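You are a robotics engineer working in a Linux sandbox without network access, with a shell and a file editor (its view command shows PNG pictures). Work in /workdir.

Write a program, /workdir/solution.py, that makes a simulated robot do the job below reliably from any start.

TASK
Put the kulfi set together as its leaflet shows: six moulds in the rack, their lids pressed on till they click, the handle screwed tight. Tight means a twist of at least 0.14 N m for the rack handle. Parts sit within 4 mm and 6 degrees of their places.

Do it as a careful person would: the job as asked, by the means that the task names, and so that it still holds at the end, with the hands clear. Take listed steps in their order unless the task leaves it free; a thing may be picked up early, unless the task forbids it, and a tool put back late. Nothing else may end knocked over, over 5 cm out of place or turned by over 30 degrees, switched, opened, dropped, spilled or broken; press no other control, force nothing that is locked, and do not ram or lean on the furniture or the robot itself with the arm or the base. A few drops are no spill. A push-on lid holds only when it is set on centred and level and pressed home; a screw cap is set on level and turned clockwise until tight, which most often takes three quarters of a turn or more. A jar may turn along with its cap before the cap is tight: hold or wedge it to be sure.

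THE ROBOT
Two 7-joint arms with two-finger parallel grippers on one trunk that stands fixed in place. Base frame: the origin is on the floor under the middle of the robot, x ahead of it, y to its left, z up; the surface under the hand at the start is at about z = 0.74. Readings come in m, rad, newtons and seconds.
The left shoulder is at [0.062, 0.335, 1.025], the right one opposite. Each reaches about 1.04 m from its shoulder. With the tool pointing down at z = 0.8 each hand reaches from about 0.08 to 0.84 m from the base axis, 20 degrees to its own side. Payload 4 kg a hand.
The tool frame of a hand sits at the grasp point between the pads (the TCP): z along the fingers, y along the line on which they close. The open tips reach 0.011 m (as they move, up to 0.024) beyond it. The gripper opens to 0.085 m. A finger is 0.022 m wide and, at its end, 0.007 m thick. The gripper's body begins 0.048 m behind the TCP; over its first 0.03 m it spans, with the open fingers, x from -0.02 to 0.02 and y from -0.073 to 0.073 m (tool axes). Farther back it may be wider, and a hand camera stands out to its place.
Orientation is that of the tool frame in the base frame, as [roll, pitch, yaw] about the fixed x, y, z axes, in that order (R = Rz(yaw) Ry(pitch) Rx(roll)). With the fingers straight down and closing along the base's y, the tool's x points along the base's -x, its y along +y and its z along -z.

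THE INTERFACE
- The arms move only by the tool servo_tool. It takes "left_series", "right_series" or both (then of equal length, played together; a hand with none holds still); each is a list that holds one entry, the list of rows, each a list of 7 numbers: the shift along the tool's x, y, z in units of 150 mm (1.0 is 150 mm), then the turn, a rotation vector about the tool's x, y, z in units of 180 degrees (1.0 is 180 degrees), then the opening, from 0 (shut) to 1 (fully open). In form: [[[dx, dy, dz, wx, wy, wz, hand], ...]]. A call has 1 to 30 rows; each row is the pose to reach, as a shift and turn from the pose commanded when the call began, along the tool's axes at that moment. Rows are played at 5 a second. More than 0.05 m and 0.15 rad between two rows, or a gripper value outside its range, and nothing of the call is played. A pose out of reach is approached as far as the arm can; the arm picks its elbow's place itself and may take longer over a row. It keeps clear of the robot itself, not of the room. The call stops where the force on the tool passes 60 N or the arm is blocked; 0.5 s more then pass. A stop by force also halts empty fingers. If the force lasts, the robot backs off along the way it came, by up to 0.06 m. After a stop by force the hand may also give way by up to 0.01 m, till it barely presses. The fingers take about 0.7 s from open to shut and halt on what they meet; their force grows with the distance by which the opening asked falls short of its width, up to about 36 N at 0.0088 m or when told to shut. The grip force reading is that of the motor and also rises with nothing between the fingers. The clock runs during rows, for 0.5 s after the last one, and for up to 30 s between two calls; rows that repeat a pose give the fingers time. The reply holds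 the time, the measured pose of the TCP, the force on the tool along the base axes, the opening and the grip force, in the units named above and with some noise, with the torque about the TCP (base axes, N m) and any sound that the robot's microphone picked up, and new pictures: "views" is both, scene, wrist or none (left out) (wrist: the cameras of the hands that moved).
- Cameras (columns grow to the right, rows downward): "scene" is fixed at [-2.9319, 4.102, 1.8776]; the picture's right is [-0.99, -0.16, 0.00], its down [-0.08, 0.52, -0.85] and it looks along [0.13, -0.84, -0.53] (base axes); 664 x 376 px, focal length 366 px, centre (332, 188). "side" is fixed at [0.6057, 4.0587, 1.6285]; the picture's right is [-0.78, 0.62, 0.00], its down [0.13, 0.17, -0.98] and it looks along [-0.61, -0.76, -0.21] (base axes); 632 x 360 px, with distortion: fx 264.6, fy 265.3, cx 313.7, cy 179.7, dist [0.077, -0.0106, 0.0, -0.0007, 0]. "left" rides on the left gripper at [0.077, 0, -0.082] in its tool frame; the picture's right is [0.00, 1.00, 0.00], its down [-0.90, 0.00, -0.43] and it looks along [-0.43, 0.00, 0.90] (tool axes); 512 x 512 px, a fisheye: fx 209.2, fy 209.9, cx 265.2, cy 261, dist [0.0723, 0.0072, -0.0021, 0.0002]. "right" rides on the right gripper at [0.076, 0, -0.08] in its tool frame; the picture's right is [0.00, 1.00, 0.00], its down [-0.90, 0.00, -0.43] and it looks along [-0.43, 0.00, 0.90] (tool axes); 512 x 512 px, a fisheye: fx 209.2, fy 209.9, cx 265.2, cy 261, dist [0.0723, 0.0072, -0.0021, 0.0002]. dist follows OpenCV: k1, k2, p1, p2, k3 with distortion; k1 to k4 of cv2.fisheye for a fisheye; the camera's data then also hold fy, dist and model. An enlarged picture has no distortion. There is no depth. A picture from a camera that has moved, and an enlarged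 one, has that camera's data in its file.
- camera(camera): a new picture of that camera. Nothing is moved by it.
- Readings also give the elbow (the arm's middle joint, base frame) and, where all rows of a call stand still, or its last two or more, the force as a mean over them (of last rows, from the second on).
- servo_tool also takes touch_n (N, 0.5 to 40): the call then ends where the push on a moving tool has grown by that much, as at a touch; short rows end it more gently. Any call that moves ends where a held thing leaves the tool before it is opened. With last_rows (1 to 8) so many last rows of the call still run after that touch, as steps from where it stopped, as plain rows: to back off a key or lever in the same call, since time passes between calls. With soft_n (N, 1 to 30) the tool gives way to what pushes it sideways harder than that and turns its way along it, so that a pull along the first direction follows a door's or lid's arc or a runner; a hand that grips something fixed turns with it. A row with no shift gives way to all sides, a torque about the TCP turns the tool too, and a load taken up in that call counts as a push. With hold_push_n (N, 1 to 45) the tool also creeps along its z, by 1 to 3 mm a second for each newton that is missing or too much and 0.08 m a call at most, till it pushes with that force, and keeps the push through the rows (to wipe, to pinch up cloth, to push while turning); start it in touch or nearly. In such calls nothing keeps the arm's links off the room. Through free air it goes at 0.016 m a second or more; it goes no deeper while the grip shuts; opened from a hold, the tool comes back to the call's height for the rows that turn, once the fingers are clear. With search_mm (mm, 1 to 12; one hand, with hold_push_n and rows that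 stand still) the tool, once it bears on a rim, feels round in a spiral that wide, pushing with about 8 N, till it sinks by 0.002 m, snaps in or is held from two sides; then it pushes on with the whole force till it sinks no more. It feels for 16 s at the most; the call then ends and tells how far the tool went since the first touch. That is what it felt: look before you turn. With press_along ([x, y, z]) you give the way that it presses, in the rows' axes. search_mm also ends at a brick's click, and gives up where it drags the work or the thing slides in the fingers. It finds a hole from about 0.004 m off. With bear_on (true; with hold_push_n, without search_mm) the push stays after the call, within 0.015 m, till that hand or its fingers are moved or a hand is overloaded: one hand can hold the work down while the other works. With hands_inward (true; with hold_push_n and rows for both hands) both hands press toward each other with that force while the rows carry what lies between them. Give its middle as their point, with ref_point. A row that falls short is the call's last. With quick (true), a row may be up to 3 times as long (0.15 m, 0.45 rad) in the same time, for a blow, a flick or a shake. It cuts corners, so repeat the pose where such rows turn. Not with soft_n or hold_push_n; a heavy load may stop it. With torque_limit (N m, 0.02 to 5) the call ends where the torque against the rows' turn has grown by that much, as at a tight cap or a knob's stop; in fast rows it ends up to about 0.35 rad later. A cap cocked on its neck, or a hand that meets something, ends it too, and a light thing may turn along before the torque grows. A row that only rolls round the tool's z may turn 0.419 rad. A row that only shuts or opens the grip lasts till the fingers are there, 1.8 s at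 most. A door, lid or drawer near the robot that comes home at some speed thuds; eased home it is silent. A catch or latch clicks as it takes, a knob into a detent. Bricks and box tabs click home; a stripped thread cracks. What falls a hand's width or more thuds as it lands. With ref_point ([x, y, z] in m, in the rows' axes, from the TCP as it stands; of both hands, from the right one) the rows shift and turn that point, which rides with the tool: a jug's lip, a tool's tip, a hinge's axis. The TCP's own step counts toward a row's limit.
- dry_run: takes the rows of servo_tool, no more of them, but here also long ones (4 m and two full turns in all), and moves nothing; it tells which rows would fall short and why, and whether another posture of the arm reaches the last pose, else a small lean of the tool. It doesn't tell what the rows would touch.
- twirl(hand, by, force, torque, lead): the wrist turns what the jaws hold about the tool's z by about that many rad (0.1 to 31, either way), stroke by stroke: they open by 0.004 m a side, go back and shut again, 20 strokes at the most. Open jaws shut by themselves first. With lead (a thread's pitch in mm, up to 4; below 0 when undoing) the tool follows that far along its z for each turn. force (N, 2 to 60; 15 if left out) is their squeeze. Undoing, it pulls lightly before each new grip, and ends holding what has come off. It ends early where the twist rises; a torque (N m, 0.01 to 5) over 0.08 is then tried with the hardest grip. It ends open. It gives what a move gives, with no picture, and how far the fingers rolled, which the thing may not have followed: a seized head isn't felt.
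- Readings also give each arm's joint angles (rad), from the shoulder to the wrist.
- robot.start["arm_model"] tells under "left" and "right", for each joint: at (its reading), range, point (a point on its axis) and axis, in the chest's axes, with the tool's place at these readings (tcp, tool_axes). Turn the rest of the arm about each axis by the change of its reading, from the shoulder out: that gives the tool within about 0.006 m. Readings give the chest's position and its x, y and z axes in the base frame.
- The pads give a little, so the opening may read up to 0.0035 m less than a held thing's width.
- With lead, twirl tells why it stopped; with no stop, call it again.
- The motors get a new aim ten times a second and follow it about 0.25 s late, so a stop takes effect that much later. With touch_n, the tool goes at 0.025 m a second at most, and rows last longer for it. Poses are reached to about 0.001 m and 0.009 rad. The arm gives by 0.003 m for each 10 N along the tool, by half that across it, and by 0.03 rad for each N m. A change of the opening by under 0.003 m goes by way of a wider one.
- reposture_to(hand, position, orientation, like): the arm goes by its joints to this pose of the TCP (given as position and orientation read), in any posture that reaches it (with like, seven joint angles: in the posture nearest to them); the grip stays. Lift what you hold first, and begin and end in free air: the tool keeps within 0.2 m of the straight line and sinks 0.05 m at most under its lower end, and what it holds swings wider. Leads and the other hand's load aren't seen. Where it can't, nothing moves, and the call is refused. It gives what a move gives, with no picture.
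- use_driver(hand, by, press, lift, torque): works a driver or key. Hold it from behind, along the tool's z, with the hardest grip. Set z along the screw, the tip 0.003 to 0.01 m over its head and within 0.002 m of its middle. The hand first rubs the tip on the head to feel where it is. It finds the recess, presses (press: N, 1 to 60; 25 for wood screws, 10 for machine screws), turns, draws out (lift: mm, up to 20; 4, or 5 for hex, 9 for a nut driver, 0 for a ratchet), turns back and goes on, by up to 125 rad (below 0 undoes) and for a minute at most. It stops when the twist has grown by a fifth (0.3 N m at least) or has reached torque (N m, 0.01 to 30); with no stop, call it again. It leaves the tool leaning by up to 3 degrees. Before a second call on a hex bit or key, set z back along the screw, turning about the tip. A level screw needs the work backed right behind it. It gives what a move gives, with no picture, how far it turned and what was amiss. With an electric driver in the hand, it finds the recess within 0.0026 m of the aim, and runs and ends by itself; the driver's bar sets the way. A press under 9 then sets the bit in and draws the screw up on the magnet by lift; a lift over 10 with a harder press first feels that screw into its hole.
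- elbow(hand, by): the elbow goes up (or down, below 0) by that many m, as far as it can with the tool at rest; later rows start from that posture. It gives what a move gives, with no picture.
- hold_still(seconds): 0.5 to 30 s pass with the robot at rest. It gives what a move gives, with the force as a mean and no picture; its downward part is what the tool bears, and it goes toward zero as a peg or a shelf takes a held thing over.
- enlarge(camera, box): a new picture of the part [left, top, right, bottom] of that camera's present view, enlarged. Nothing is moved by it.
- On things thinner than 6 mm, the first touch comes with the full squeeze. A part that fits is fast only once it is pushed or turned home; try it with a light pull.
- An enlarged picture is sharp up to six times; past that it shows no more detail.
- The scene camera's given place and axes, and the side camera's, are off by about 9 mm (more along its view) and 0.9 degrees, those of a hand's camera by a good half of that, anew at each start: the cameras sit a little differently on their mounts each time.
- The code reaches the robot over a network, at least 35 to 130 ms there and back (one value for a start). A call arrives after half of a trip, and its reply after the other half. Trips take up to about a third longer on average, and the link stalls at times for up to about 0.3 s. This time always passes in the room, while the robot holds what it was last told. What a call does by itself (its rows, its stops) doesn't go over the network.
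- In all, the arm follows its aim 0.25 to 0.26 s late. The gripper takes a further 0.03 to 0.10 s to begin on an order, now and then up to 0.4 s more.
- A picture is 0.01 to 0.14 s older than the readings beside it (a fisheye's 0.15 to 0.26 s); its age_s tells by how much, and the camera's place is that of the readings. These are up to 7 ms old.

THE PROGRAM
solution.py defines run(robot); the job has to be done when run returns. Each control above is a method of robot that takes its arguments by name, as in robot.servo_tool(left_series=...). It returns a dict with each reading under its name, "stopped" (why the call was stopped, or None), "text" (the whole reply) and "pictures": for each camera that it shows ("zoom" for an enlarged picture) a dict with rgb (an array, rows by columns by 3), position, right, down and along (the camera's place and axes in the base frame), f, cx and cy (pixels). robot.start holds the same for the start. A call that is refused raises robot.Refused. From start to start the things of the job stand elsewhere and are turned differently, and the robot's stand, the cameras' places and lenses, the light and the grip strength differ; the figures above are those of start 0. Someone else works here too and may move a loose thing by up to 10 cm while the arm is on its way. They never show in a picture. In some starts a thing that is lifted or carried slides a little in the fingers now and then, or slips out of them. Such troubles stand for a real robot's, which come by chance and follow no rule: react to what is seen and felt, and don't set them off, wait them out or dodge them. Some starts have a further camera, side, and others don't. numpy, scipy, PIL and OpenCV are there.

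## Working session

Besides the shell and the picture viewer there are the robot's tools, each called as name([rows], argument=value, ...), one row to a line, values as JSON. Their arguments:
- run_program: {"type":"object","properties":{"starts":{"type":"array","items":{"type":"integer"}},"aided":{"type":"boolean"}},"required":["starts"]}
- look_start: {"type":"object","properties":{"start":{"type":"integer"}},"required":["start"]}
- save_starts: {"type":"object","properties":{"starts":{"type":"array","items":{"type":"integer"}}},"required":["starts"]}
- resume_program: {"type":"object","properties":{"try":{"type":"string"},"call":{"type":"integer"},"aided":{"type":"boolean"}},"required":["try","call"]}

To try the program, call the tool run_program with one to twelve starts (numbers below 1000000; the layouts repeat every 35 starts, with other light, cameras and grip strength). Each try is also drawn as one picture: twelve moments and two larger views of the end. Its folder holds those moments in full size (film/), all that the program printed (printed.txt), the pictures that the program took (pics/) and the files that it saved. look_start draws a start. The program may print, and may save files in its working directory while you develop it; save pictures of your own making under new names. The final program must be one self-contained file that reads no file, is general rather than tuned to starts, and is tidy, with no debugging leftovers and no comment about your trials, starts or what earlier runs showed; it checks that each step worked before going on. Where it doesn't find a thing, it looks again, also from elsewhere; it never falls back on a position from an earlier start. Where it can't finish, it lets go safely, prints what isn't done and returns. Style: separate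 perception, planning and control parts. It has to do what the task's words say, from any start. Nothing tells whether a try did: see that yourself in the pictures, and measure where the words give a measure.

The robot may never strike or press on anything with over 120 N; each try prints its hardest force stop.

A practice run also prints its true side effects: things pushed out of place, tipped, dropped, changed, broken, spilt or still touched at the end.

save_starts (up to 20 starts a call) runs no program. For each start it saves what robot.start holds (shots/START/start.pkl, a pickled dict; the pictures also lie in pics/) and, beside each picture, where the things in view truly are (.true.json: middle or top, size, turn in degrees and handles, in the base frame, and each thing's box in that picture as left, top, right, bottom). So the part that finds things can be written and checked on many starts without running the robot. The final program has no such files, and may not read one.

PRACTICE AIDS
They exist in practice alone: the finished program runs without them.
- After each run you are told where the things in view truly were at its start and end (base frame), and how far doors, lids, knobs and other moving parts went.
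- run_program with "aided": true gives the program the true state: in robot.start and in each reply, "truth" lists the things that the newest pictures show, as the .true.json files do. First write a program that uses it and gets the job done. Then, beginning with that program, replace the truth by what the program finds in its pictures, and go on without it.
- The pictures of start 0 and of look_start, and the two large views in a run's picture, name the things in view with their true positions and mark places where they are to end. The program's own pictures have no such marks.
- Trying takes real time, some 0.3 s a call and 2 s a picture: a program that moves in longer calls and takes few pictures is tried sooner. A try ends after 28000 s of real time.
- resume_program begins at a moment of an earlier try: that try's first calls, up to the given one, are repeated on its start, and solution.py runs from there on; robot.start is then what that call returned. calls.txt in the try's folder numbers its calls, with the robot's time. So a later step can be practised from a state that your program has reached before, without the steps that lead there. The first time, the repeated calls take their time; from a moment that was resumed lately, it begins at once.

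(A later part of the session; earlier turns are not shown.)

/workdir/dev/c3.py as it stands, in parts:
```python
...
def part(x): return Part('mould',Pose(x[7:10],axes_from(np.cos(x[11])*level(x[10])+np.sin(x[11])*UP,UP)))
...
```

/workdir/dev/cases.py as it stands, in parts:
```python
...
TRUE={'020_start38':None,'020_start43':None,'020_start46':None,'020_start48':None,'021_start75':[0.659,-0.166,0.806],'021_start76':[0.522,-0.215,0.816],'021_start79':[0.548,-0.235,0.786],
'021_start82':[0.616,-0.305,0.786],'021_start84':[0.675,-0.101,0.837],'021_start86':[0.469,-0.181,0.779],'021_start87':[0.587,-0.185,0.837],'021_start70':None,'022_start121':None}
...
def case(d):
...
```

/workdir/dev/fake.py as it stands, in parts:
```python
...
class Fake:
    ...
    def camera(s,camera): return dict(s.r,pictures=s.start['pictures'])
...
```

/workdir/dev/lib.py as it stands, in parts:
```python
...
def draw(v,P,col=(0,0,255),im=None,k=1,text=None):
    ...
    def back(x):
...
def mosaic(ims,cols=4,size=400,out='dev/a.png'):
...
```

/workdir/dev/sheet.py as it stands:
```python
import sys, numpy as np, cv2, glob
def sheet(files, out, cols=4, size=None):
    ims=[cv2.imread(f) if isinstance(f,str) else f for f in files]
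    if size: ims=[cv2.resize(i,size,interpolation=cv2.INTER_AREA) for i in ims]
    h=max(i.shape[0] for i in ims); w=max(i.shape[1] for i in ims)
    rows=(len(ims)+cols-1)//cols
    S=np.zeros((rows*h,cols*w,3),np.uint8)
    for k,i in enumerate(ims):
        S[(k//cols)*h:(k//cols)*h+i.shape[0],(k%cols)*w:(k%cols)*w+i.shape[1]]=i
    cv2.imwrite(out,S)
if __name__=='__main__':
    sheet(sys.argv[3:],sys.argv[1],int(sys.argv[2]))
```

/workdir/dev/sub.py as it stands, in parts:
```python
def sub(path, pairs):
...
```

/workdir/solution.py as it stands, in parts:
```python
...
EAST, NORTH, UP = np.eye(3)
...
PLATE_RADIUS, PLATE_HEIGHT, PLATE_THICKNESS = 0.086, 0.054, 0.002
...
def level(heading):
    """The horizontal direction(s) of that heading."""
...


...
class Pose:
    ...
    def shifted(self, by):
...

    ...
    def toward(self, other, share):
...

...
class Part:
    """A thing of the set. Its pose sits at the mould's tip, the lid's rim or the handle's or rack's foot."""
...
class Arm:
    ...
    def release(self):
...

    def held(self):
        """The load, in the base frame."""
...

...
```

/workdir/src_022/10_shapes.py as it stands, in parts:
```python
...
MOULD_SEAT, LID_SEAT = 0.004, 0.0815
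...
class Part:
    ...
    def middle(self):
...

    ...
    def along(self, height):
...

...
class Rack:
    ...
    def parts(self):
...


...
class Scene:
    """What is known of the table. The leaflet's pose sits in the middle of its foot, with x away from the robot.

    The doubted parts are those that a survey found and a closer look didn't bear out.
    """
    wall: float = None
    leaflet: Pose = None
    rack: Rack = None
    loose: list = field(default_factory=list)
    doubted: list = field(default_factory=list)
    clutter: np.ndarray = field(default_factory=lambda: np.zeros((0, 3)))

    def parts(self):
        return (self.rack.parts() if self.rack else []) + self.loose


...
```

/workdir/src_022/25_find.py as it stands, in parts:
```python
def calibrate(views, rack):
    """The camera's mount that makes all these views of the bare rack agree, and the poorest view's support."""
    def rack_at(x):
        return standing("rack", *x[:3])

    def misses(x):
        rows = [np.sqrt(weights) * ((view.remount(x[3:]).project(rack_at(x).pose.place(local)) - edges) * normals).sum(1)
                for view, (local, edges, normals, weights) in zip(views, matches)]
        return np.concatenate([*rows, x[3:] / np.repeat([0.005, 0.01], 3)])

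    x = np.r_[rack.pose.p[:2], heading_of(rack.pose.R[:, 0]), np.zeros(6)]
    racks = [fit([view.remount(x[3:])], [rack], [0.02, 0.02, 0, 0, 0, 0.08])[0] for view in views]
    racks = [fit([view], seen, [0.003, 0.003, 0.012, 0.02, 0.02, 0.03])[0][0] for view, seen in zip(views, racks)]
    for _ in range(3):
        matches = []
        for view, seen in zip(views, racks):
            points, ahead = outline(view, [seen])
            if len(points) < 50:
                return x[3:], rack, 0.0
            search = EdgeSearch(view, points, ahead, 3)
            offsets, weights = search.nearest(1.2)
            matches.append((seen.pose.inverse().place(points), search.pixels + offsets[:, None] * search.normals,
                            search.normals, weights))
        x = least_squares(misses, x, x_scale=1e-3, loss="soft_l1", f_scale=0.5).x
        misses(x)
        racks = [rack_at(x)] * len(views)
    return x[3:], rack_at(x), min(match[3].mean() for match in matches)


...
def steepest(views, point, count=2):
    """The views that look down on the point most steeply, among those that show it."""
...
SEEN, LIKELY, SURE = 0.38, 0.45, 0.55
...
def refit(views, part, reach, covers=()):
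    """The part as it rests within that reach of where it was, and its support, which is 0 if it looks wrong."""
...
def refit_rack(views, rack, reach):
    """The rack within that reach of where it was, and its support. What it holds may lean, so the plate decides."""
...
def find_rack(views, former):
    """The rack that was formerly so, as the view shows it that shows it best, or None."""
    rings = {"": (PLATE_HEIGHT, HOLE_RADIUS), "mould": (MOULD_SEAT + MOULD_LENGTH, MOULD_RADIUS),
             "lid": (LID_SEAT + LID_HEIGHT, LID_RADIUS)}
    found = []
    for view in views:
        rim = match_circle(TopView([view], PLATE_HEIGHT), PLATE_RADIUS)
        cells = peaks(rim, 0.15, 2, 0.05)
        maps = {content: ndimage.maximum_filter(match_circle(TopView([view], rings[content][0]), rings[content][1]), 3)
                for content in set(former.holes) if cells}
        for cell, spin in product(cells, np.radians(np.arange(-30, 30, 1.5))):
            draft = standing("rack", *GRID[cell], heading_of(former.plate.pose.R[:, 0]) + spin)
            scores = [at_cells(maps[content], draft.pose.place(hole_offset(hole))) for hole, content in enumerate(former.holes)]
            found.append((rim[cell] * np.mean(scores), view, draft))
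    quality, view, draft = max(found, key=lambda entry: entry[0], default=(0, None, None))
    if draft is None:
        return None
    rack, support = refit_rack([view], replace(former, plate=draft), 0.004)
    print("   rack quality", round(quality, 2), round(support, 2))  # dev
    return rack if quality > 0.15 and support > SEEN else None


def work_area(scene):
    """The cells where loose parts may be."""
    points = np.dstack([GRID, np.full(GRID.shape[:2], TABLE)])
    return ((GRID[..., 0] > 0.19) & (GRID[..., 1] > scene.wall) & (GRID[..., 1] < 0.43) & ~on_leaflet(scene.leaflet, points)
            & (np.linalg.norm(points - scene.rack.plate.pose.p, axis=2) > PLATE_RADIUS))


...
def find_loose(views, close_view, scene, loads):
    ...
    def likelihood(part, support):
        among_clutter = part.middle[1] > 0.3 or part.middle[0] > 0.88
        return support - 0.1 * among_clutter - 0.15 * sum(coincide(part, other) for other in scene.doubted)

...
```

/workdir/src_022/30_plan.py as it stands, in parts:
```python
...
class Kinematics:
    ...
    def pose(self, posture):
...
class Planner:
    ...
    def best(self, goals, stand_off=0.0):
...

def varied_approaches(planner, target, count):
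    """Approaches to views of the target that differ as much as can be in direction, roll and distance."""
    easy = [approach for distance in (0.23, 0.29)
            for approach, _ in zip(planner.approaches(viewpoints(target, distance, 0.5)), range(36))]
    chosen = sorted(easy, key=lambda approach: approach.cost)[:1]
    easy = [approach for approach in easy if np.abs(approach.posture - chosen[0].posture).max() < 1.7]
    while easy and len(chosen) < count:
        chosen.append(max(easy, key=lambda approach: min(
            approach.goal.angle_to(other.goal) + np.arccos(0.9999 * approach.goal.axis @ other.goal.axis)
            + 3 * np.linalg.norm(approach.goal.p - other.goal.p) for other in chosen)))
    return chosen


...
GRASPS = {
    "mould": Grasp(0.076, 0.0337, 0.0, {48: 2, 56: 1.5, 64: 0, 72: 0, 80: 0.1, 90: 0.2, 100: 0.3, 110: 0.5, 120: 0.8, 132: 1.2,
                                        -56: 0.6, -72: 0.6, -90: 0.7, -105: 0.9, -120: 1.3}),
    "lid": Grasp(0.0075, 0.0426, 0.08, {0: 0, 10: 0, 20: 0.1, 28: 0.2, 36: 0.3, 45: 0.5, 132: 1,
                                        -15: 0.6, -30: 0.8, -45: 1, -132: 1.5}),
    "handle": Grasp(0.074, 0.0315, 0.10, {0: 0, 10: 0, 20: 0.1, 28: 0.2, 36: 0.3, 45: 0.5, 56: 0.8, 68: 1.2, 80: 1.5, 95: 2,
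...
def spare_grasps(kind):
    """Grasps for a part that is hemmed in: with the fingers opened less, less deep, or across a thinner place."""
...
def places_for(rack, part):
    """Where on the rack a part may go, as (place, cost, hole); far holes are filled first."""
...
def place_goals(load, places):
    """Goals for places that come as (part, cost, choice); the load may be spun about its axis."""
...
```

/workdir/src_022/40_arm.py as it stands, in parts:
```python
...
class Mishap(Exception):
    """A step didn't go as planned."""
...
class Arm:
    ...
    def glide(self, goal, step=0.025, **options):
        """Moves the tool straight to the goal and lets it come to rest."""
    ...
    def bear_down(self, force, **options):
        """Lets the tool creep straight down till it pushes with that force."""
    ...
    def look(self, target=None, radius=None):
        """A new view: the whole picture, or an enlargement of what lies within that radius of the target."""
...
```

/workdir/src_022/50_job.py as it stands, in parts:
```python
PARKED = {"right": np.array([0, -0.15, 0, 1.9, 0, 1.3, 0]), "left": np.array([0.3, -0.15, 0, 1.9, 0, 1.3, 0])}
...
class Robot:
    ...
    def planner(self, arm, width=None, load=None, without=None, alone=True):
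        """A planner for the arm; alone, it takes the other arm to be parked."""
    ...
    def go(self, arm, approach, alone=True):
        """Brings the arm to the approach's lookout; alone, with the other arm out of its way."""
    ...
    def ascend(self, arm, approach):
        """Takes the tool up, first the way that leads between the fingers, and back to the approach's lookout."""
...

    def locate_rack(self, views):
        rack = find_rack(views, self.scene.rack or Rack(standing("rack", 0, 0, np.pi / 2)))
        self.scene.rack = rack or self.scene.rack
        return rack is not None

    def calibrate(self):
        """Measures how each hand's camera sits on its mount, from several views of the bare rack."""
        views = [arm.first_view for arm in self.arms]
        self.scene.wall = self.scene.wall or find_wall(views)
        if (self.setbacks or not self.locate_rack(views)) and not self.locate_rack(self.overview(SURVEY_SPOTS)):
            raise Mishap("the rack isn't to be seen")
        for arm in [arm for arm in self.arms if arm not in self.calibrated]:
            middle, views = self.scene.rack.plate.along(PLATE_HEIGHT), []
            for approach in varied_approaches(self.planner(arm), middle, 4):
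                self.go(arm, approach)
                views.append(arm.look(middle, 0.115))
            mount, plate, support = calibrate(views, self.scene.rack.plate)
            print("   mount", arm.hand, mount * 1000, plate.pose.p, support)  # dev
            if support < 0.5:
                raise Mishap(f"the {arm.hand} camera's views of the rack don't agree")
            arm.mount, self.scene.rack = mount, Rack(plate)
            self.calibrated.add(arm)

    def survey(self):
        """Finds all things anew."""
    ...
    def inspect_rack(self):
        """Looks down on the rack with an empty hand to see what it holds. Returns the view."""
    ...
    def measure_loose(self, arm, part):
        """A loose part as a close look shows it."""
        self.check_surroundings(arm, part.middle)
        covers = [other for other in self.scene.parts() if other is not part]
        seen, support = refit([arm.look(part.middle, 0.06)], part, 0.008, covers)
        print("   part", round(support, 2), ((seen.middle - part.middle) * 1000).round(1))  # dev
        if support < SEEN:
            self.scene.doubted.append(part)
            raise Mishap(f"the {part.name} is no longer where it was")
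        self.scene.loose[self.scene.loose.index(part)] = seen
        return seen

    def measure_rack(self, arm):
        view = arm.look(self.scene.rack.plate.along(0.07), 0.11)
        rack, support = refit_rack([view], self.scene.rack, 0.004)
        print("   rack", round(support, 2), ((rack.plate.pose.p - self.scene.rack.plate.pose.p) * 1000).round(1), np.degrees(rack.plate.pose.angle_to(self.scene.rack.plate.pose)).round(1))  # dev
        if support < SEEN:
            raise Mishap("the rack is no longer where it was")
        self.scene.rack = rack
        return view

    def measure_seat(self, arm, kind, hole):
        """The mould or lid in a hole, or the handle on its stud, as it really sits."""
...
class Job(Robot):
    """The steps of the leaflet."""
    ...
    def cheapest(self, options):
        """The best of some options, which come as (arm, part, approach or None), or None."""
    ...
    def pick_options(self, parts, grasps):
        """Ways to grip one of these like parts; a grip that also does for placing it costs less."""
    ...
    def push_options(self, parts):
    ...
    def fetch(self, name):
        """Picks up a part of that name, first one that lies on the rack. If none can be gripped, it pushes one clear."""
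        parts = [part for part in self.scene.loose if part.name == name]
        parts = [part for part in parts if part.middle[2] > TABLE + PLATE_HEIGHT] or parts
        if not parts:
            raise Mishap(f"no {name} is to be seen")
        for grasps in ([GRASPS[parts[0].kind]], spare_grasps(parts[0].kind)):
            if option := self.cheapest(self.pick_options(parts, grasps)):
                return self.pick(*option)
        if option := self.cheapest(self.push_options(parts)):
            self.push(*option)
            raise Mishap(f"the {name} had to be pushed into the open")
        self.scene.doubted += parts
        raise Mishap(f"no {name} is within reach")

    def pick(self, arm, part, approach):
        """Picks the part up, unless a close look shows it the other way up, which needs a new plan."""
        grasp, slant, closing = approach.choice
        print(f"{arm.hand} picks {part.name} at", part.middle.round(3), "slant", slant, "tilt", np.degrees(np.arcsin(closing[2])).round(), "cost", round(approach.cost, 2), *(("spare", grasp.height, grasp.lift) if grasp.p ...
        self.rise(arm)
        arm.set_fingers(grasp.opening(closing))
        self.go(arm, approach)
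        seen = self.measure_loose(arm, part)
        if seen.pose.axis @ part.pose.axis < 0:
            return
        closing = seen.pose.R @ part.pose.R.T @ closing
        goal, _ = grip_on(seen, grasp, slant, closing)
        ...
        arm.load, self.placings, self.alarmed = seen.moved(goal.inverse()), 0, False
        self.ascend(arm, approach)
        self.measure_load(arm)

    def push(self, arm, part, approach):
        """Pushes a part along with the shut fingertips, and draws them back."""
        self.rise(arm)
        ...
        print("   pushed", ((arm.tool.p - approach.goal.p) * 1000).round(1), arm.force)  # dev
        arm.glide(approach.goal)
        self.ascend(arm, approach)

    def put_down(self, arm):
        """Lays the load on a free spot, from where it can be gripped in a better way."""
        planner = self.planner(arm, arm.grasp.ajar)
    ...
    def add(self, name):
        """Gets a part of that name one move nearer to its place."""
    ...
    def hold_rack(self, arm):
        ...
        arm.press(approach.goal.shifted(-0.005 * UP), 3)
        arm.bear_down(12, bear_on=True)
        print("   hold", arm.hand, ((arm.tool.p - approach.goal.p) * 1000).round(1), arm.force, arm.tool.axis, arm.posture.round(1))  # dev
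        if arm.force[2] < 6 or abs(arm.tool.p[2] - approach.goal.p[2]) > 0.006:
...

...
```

```bash
cd /workdir && cat dev/sub.py dev/cases.py dev/wrap.py dev/chaos.py && sed -n 1,200p dev/lib.py
```

```text
def sub(path, pairs):
    s=open(path).read()
    for a,b in pairs:
        if isinstance(a,tuple):
            i=s.index(a[0]); j=s.index(a[1],i) if a[1] else len(s); s=s[:i]+b+s[j:]
        else:
            assert a in s,a
            s=s.replace(a,b)
    open(path,'w').write(s)
"""stores the drop cases in a small form"""
from lib import *
TRUE={'020_start38':None,'020_start43':None,'020_start46':None,'020_start48':None,'021_start75':[0.659,-0.166,0.806],'021_start76':[0.522,-0.215,0.816],'021_start79':[0.548,-0.235,0.786],
'021_start82':[0.616,-0.305,0.786],'021_start84':[0.675,-0.101,0.837],'021_start86':[0.469,-0.181,0.779],'021_start87':[0.587,-0.185,0.837],'021_start70':None,'022_start121':None}
def pk(v): return (v.picture,v.mount,v.tool.p,v.tool.R,v.width,v.table)
def un(t): return View(t[0],t[1],Pose(t[2],t[3]),t[4],t[5])
def case(d):
    C,V,r,name,true=pickle.load(open(f'/workdir/dev/case_{d}.pkl','rb'))
    return [un(c) for c in C],[un(v) for v in V],Rack(Part('rack',Pose(r[0],r[1])),r[2],r[3]),name,true
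if __name__=='__main__':
  for d in TRUE:
    L=load_log(d); S=spies(L,'find_on_rack','',slice(-7,None))
    (close,views,rack,name),r=S[-1]
    C=list({a[0].index:a[0] for a,r in S if a[2].holes==rack.holes}.values())
    print(d,name,rack.holes,[(c.eye-rack.plate.pose.p).round(2).tolist() for c in C])
    pickle.dump(([pk(c) for c in C],[pk(v) for v in steepest(views,rack.plate.along(0.08),4)],(rack.plate.pose.p,rack.plate.pose.R,rack.holes,rack.turned),name,TRUE[d]),open(f'dev/case_{d}.pkl','wb'))
    del L,S,views,C


# ---- development only
_run = run
def run(robot):
    import pickle, time
    np.set_printoptions(precision=4, suppress=True, linewidth=170)
    log = []
    def pack(r):
        r = dict(r)
        if r.get('pictures'):
            r['pictures'] = {k: dict(p, rgb=cv2.imencode('.png', p['rgb'])[1].tobytes()) for k, p in r['pictures'].items() if k not in ('scene', 'side')}
        return r
    class Proxy:
        start, Refused = robot.start, robot.Refused
        def __getattr__(self, name):
            def call(**a):
                try: r = getattr(robot, name)(**a)
                except robot.Refused as e:
                    log.append((name, a, str(e))); raise
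                pics = r.get('pictures') or {}
                pic = pics.get('zoom') or pics.get(a.get('camera')); keep.append(pic)
                log.append((name, a, pack(r), id(pic))); return r
            return call
    def spy(name):
        f = globals()[name]
        def plain(x):
            if isinstance(x, View): return ('view', next(i for i in range(len(log) - 1, -1, -1) if log[i][3:] == (id(x.picture),)) if x.picture.get('rgb') is not None and any(l[3:] == (id(x.picture),) for l in log) else 0, x.mount, x.table, plain(x.load), x.tool.p, x.tool.R, x.width)
            if isinstance(x, Part): return ('part', x.kind, x.pose.p, x.pose.R, x.colour)
            if isinstance(x, Rack): return ('rack', plain(x.plate), x.holes, x.turned)
            if isinstance(x, Scene): return ('scene', x.wall, x.leaflet and (x.leaflet.p, x.leaflet.R), plain(x.rack), plain(x.loose), x.clutter)
            if isinstance(x, (list, tuple)): return [plain(y) for y in x]
            return x
        def g(*a):
            before = plain(a); r = f(*a); log.append(('spy', name, (before, plain(r)))); return r
        globals()[name] = g
    keep = []
    for name in ('refit', 'refit_load', 'refit_rack', 'refit_seat', 'find_rack', 'find_loose', 'calibrate', 'find_on_rack'): spy(name)
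    log.append(('start', {}, pack(robot.start)))
    t0 = time.time(); c0 = time.process_time()
    try: _run(Proxy())
    finally:
        pickle.dump(log, open('log.pkl', 'wb')); print('real %.0f s, cpu %.0f s' % (time.time() - t0, time.process_time() - c0))


# ---- development only: lets a few loads fall, to test the recovery
PATIENCE = 5
_line_up, _chaos = Job.line_up, {}
def line_up(self, arm, approach):
    if not _chaos:
        rnd = _chaos['rnd'] = np.random.default_rng(int(arm.robot.start['left_position'][0] * 1e4) + 1)
        _chaos.update(mould=set(rnd.choice(range(3, 9), 3, replace=False)), lid=set(rnd.choice(range(1, 8), 2, replace=False)), handle={1}, n={})
    kind, rnd = arm.load.kind, _chaos['rnd']
    _chaos['n'][kind] = _chaos['n'].get(kind, 0) + 1
    if _chaos['n'][kind] in _chaos[kind]:
        self.go(arm, approach)
        arm.glide(arm.tool.toward(approach.hover, rnd.uniform(0, 1)).shifted(rnd.normal(0, 0.02, 3) * [1, 1, 0]))
        print('CHAOS drops', arm.load.name, arm.held().middle.round(3))
        row = [0.0] * 6
        arm.robot.servo_tool(**{arm.hand + '_series': [[row + [min(1, (arm.width + 0.012) / 0.085)]] * 4 + [row + [0.0]] * 3]}, views='none')
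    return _line_up(self, arm, approach)
Job.line_up = line_up
Job.screw = lambda self: self.twists.append(0.2)
import glob,pickle,sys,json,time,os
import numpy as np
np.set_printoptions(precision=4,suppress=True,linewidth=170)
sys.path.insert(0,'/workdir/dev')
from sheet import sheet
for _f in sorted(glob.glob('/workdir/src/*.py')):
    exec(compile(open(_f).read(),_f,'exec'))
def mkview(r,hand,mount=np.zeros(6),key=None):
    pics=r['pictures']; pic=pics[key] if key else pics.get('zoom') or pics[hand]
    return View(pic,np.asarray(mount),Pose(np.array(r[hand+'_position']),Rotation.from_euler('xyz',r[hand+'_orientation']).as_matrix()),r[hand+'_grip_width'])
def draw(v,P,col=(0,0,255),im=None,k=1,text=None):
    if im is None: im=cv2.resize(v.picture['rgb'][...,::-1],None,fx=k,fy=k,interpolation=cv2.INTER_CUBIC).copy()
    for u in (v.project(P)+.5)*k-.5:
        if np.all(np.abs(u)<5000): cv2.circle(im,(int(u[0]*16),int(u[1]*16)),12,col,-1,cv2.LINE_AA,4)
    if text: cv2.putText(im,text,(4,16),0,0.55,(0,255,255),1,cv2.LINE_AA)
    return im
def truth_of(s):
    T={}
    for f in glob.glob(f'/workdir/shots/{s}/pics/*.true.json'):
        for t in json.load(open(f))['things']: T[(t['name'],tuple(t['centre']))]=t
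    return list(T.values())
def start_views(s):
    st=pickle.load(open(f'/workdir/shots/{s}/start.pkl','rb')); return [mkview(st,h) for h in HANDS]
def load_log(d):
    import glob
    d=d if os.path.isdir(d) else glob.glob(f'/workdir/runs/{d}')[0]
    L=pickle.load(open(d+'/log.pkl','rb'))
    L=[l[:3] for l in L]; last={}
    for n,a,r in L:
        if isinstance(r,dict):
            for k,v in last.items(): r.setdefault(k,v)
            last={k:v for k,v in r.items() if k.startswith(('left_','right_'))}
    for n,a,r in L:
        if isinstance(r,dict):
            for p in (r.get('pictures') or {}).values(): p['rgb']=cv2.imdecode(np.frombuffer(p['rgb'],np.uint8),1)
    return L
def load_survey(d):
    V,M,w=pickle.load(open(glob.glob(f'/workdir/runs/{d}')[0]+'/survey.pkl','rb'))
    L=load_log(d); hands=[a['camera'] for n,a,r in L if n=='camera'][-len(V):]
    return [View(p,M[HANDS.index(h)],Pose(tp,tR),wd) for (p,tp,tR,wd),h in zip(V,hands)],w
def spies(L,name,has='',part=slice(None)):
    memo={}
    def back(x):
        if isinstance(x,tuple) and x and isinstance(x[0],str) and x[0]=='view':
            key=(x[1],x[2].tobytes())
            if key not in memo: memo[key]=back1(x)
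            return memo[key]
        return back1(x)
    def back1(x):
        if isinstance(x,tuple) and x and isinstance(x[0],str):
            if x[0]=='view':
                n,a,r=L[x[1]]; pics=r['pictures']; pic=pics.get('zoom') or pics[a.get('camera') or min(HANDS,key=lambda h:np.linalg.norm(np.array(r[h+'_position'])-x[5]))]
                v=View(pic,x[2],Pose(x[5],x[6]),x[7],x[3],back(x[4])); v.index=x[1]; return v
            if x[0]=='part': return Part(x[1],Pose(x[2],x[3]),x[4])
            if x[0]=='rack': return Rack(back(x[1]),x[2],0.0 if isinstance(x[3],tuple) else x[3])
            if x[0]=='scene': return Scene(x[1],x[2] and Pose(*x[2]),back(x[3]),back(x[4]),clutter=x[5])
        if isinstance(x,list): return [back(y) for y in x]
        return x
    return [(back(r[0]),back(r[1])) for r in [r for n,a,r in L if n=='spy' and a==name and has in str(r[1])][part]]
def mosaic(ims,cols=4,size=400,out='dev/a.png'):
    ims=[cv2.resize(i,(size,size),interpolation=cv2.INTER_AREA) for i in ims]
    ims+=[np.zeros_like(ims[0])]*(-len(ims)%cols)
    cv2.imwrite('/workdir/'+out,np.vstack([np.hstack(ims[i:i+cols]) for i in range(0,len(ims),cols)]))
```

```bash
cd /workdir && cat > dev/ed.py <<'EOF'
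from sub import sub
sub('src/50_job.py', [
('''        seen, support = refit([arm.look(part.middle, 0.06)], part, 0.008, covers)
''','''        view = arm.look(part.middle, 0.06)
        seen, support = refit([view], part, 0.008, covers)
        if support < SURE:
            seen, support = max((seen, support), refit([view], part, 0.016, covers), key=lambda pair: pair[1])
'''),
('''        if support < SEEN:
            self.scene.doubted.append(part)
            raise Mishap(f"the {part.name} is no longer where it was")
''','''        if support < SEEN:
            raise Mishap(f"the {part.name} is no longer where it was")
'''),
(('        for grasps in ([GRASPS[parts[0].kind]], spare_grasps','    def pick(self'),
'''        option = (self.cheapest(self.pick_options(parts, [GRASPS[parts[0].kind]]))
                  or self.cheapest(self.pick_options(parts, spare_grasps(parts[0].kind))))
        action, option = (self.pick, option) if option else (self.push, self.cheapest(self.push_options(parts)))
        if option is None:
            self.scene.doubted += parts
            raise Mishap(f"no {name} is within reach")
        try:
            action(*option)
        except Mishap:
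            self.scene.doubted.append(option[1])
            raise

'''),
('''        arm.glide(approach.goal)
        self.ascend(arm, approach)

    def put_down''','''        arm.glide(approach.goal)
        self.ascend(arm, approach)
        raise Mishap(f"the {part.name} had to be pushed into the open")

    def put_down'''),
('''        """Pushes a part along with the shut fingertips, and draws them back."""''',
 '''        """Pushes a part along with the shut fingertips and draws them back. It has to be found anew after that."""'''),
('''        arm.bear_down(12, bear_on=True)
''','''        for _ in range(3):
            if not arm.bear_down(12, bear_on=True)["stopped"]:
                break
'''),
('''        self.ascend(arm, approach)
        self.measure_seat(arm, kind, hole)
''','''        self.ascend(arm, approach)
        if kind == "handle":
            self.measure_rack(arm, 0.01)
        self.measure_seat(arm, kind, hole)
'''),
('''    def measure_rack(self, arm):
        view = arm.look(self.scene.rack.plate.along(0.07), 0.11)
        rack, support = refit_rack([view], self.scene.rack, 0.004)
''','''    def measure_rack(self, arm, reach=0.004):
        view = arm.look(self.scene.rack.plate.along(0.07), 0.11)
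        rack, support = refit_rack([view], self.scene.rack, reach)
'''),
])
sub('src/10_shapes.py', [
('''    The doubted parts are those that a survey found and a closer look didn't bear out.''',
 '''    The doubted parts are those that a survey found, and that a closer look or a grip didn't bear out.'''),
])
sub('src/25_find.py', [
('''part.middle[1] > 0.3 or''','''part.middle[1] > 0.24 or'''),
(('    quality, view, draft = max(found','def work_area'),
'''    quality, view, draft = max(found, key=lambda entry: entry[0], default=(0, None, None))
    drafts = [([view], replace(former, plate=draft), SEEN if quality > 0.15 else SURE)] if draft else []
    if former.plate.pose.p[:2].any():
        drafts += [([view], former, SURE) for view in steepest(views, former.plate.along(LID_SEAT))]
    fits = [(*refit_rack(seen, draft, 0.004), least) for seen, draft, least in drafts]
    print("   rack quality", round(quality, 2), [round(f[1], 2) for f in fits])  # dev
    return max((entry for entry in fits if entry[1] > entry[2]), key=lambda entry: entry[1], default=[None])[0]


'''),
])
EOF
python dev/ed.py && grep -n "def find_rack" -A28 src/25_find.py; grep -h "rack quality" runs/02[0-2]*/printed.txt | awk '{print $3,$4}' | sort -n | head -20
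```

```text
263:def find_rack(views, former):
264-    """The rack that was formerly so, as the view shows it that shows it best, or None."""
265-    rings = {"": (PLATE_HEIGHT, HOLE_RADIUS), "mould": (MOULD_SEAT + MOULD_LENGTH, MOULD_RADIUS),
266-             "lid": (LID_SEAT + LID_HEIGHT, LID_RADIUS)}
267-    found = []
268-    for view in views:
269-        rim = match_circle(TopView([view], PLATE_HEIGHT), PLATE_RADIUS)
270-        cells = peaks(rim, 0.15, 2, 0.05)
271-        maps = {content: ndimage.maximum_filter(match_circle(TopView([view], rings[content][0]), rings[content][1]), 3)
272-                for content in set(former.holes) if cells}
273-        for cell, spin in product(cells, np.radians(np.arange(-30, 30, 1.5))):
274-            draft = standing("rack", *GRID[cell], heading_of(former.plate.pose.R[:, 0]) + spin)
275-            scores = [at_cells(maps[content], draft.pose.place(hole_offset(hole))) for hole, content in enumerate(former.holes)]
276-            found.append((rim[cell] * np.mean(scores), view, draft))
277-    quality, view, draft = max(found, key=lambda entry: entry[0], default=(0, None, None))
278-    drafts = [([view], replace(former, plate=draft), SEEN if quality > 0.15 else SURE)] if draft else []
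279-    if former.plate.pose.p[:2].any():
280-        drafts += [([view], former, SURE) for view in steepest(views, former.plate.along(LID_SEAT))]
281-    fits = [(*refit_rack(seen, draft, 0.004), least) for seen, draft, least in drafts]
282-    print("   rack quality", round(quality, 2), [round(f[1], 2) for f in fits])  # dev
283-    return max((entry for entry in fits if entry[1] > entry[2]), key=lambda entry: entry[1], default=[None])[0]
284-
285-
286-def work_area(scene):
287-    """The cells where loose parts may be."""
288-    points = np.dstack([GRID, np.full(GRID.shape[:2], TABLE)])
289-    return ((GRID[..., 0] > 0.19) & (GRID[..., 1] > scene.wall) & (GRID[..., 1] < 0.43) & ~on_leaflet(scene.leaflet, points)
290-            & (np.linalg.norm(points - scene.rack.plate.pose.p, axis=2) > PLATE_RADIUS))
291-
0.08 0.48
0.09 0.85
0.1 0.36
0.12 0.76
0.15 0.45
0.15 0.8
0.16 0.37
0.17 0.7
0.19 0.7
0.2 0.82
0.21 0.77
0.21 0.8
0.22 0.67
0.22 0.72
0.22 0.73
0.23 0.64
0.23 0.68
0.23 0.78
0.24 0.67
0.24 0.81
```

```bash
cd /workdir && cat > dev/ed.py <<'EOF'
from sub import sub
sub('src/25_find.py', [
('''    if former.plate.pose.p[:2].any():
        drafts += [([view]''','''    drafts += [([view]'''),
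])
EOF
python dev/ed.py; for f in runs/*/printed.txt; do if ! grep -q CHAOS $f; then n=$(grep -c "slipped out" $f); [ $n -gt 0 ] && echo $f $n; fi; done; ls runs | cut -d_ -f1 | uniq -c | tr '\n' ' '; du -sh runs; df -h . | tail -1
```

```text
runs/016_start7/printed.txt 1
runs/022_start112/printed.txt 1
runs/022_start118/printed.txt 1
runs/022_start122/printed.txt 1
      1 003       4 004       1 005       1 006       1 007       1 008       1 009       1 010       1 011       8 012       4 013       4 014       1 015       4 016       4 017       4 018       1 019       4 020       8 021      12 022 3.1G	runs
/dev/vda        252G  4.7G   77G   6% /
```

```bash
cd /workdir && cat > dev/k1.py <<'EOF'
from lib import *
from cases import case,TRUE
ims=[]
for d in TRUE:
    C,V,rack,name,true=case(d)
    ims.append(draw(C[-1],np.zeros((0,3)),text=d+' '+name))
mosaic(ims,cols=4,size=420)
EOF
python dev/k1.py
```

```text
(no output)
```

View /workdir/dev/a.png

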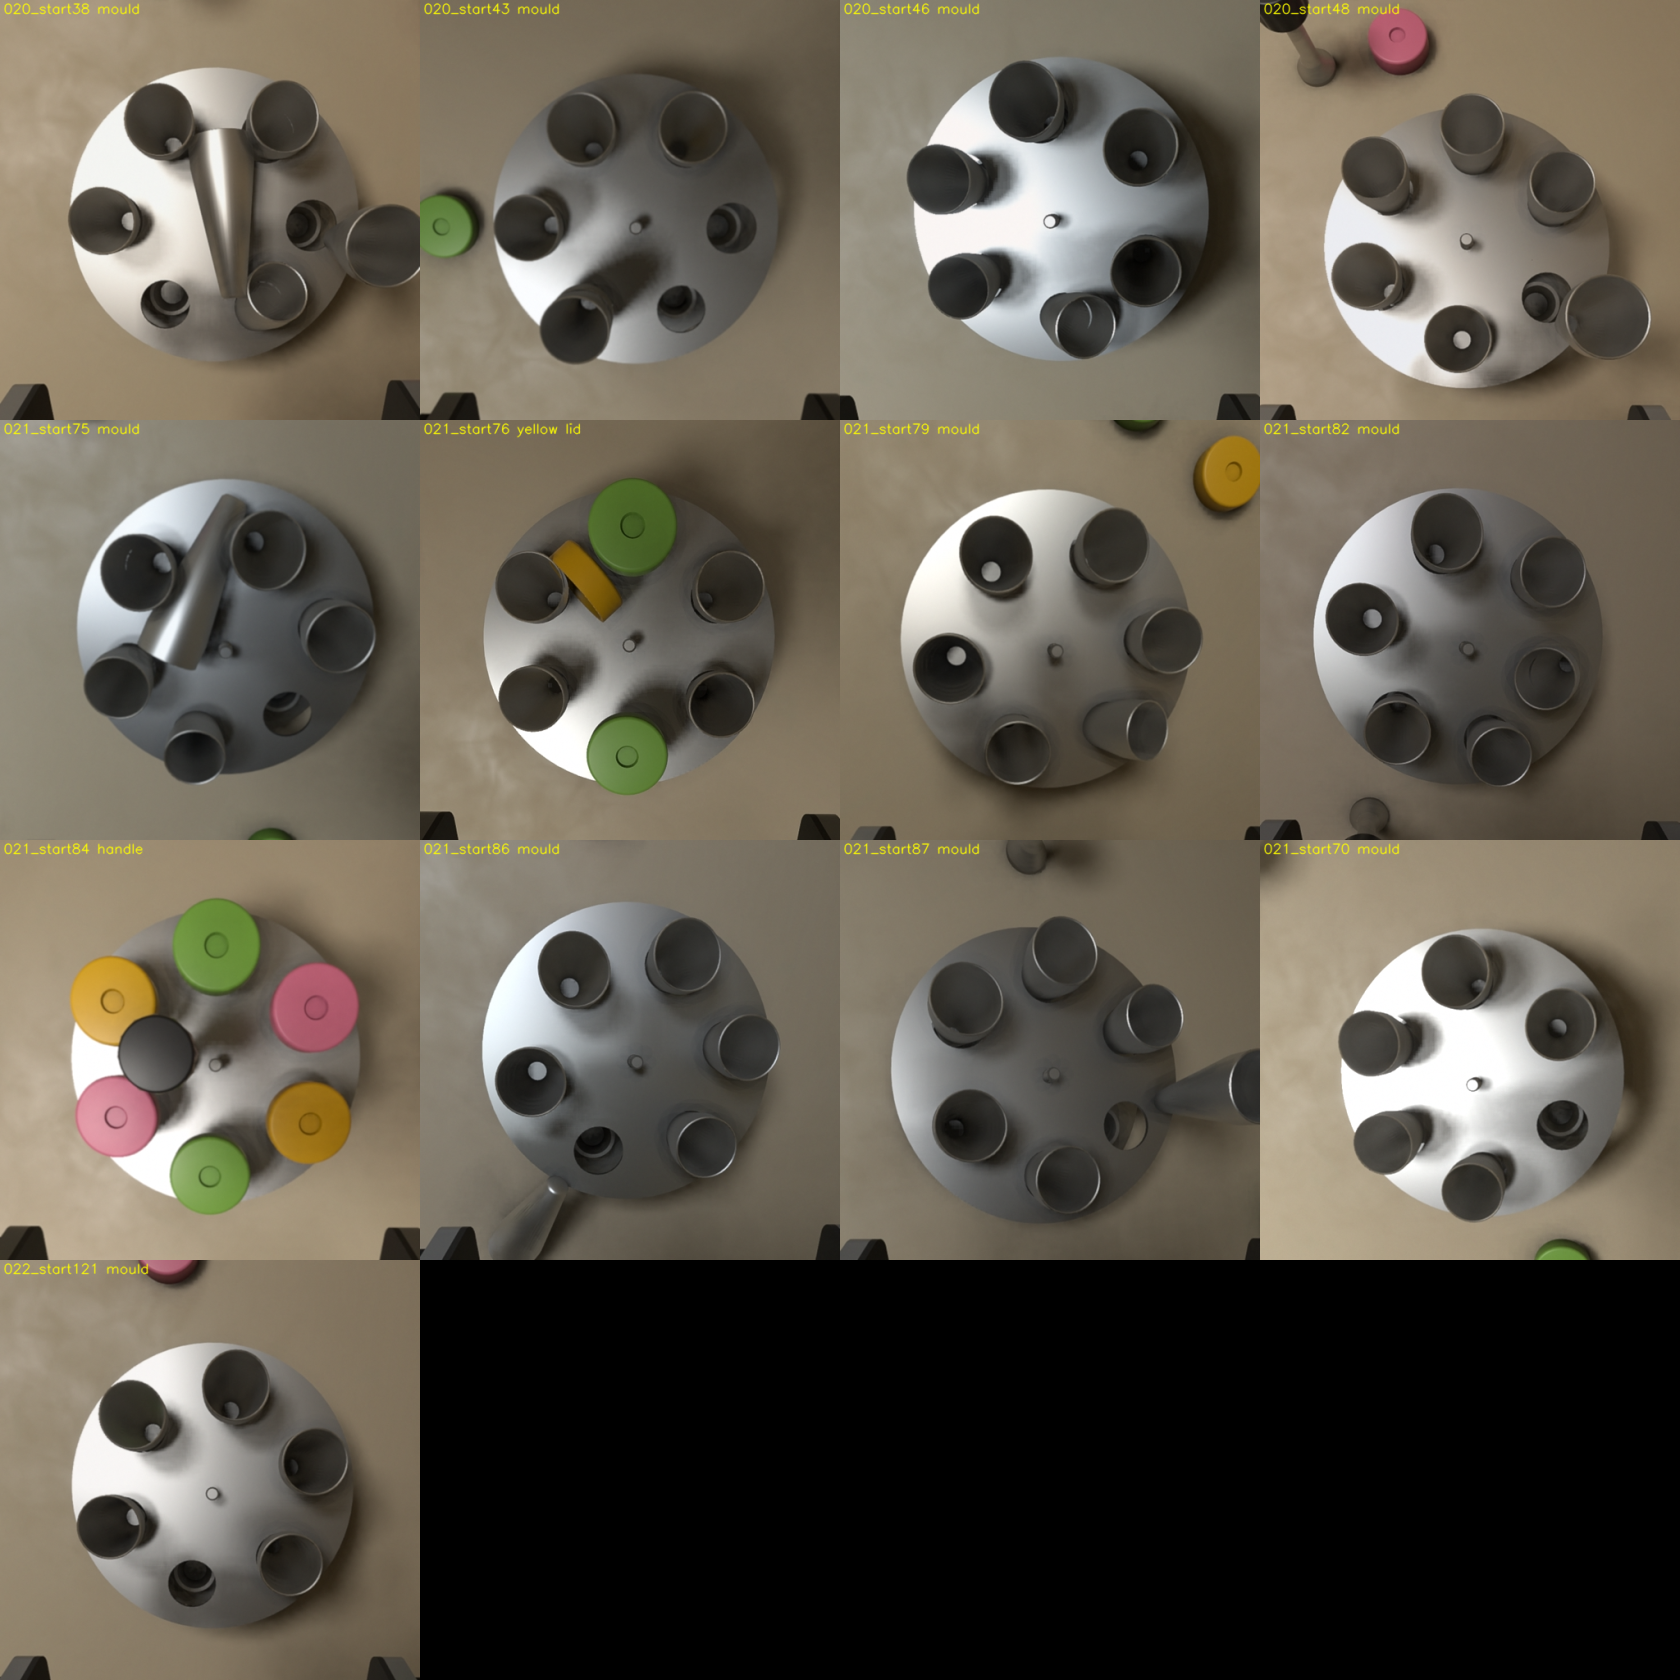

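```bash
cd /workdir && cat > dev/ed.py <<'EOF'
from sub import sub
sub('src/30_plan.py', [
('''def varied_approaches(planner, target, count):
    """Approaches to views of the target that differ as much as can be in direction, roll and distance."""
    easy = [approach for distance in (0.23, 0.29)
''','''def varied_approaches(planner, target, nearest, count):
    """Approaches to views of the target that differ as much as can be in direction, roll and distance."""
    easy = [approach for distance in (nearest, nearest + 0.06)
'''),
])
sub('src/50_job.py', [
('''            middle, views = self.scene.rack.plate.along(PLATE_HEIGHT), []
            for approach in varied_approaches(self.planner(arm), middle, 4):
                self.go(arm, approach)
                views.append(arm.look(middle, 0.115))
            mount, plate, support = calibrate(views, self.scene.rack.plate)
''','''            mount, plate, support = calibrate(self.look_round_rack(arm, 0.23, 0.115), self.scene.rack.plate)
'''),
('''    def locate_rack(self''','''    def look_round_rack(self, arm, distance, radius):
        """Views of what lies within that radius of the rack's middle, from several sides."""
        middle, views = self.scene.rack.plate.along(PLATE_HEIGHT), []
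        for approach in varied_approaches(self.planner(arm), middle, distance, 4):
            self.go(arm, approach)
            views.append(arm.look(middle, radius))
        return views

    def locate_rack(self'''),
])
EOF
python dev/ed.py
cat > dev/collect.py <<'EOF'


# ---- development only: CHAOS, collects views of parts that were let fall onto the rack
def _collect(robot):
    import pickle
    job = Job(robot); rnd = np.random.default_rng(int(robot.start['left_position'][0] * 1e4) + 5); out = []
    job.calibrate(); job.survey()
    count = rnd.integers(2, 6)
    while job.scene.rack.holes.count('mould') < count: job.add('mould')
    for name in ['mould', 'green lid', 'handle', 'mould'][:4 if count < 5 else 3]:
        try:
            while not any(a.load for a in job.arms): job.fetch(name)
            arm = next(a for a in job.arms if a.load)
            rack = job.scene.rack
            if name == 'mould': places = places_for(rack, arm.load)
            else: places = [(Part(arm.load.kind, rack.plate.pose @ Pose(0.085 * UP + 0.04 * level(rnd.uniform(0, 7)))), 0, None)]
            approach = job.planner(arm, arm.grasp.ajar).best(place_goals(arm.load, places), 0.03)
            job.go(arm, approach)
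            arm.glide(arm.tool.toward(approach.hover, rnd.uniform(0, 1)).shifted((rnd.normal(0, 0.015, 3) + 0.3 * (rack.plate.pose.p - arm.held().middle)) * [1, 1, 0] + 0.02 * UP))
            arm.release(); arm.glide(arm.tool.shifted(0.04 * UP))
            vertical = job.inspect_rack()
            arm = min(job.arms, key=lambda arm: -np.abs(arm.posture - PARKED[arm.hand]).max())
            views = [vertical] + job.look_round_rack(arm, 0.28, 0.15)
            truth = robot.camera(camera=arm.hand).get('truth')
            rack = job.scene.rack
            out.append(([(v.picture, v.mount, v.tool.p, v.tool.R, v.width, v.table) for v in views], (rack.plate.pose.p, rack.plate.pose.R, rack.holes, rack.turned), name, truth,
                        [(p.kind, p.pose.p, p.pose.R, p.colour) for p in job.scene.loose]))
        except Mishap as m:
            print('CHAOS mishap', m); break
    pickle.dump(out, open('drops.pkl', 'wb')); print('cases', len(out))
def run(robot):
    global print
    _p = print; print = lambda *a, **k: _p(*a, **k) if str(a[0]).startswith(('CHAOS', 'cases')) else None
    _collect(robot)
EOF
cat src/*.py dev/collect.py > solution.py && python -m py_compile solution.py && grep -c CHAOS solution.py
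```

```text
3
```

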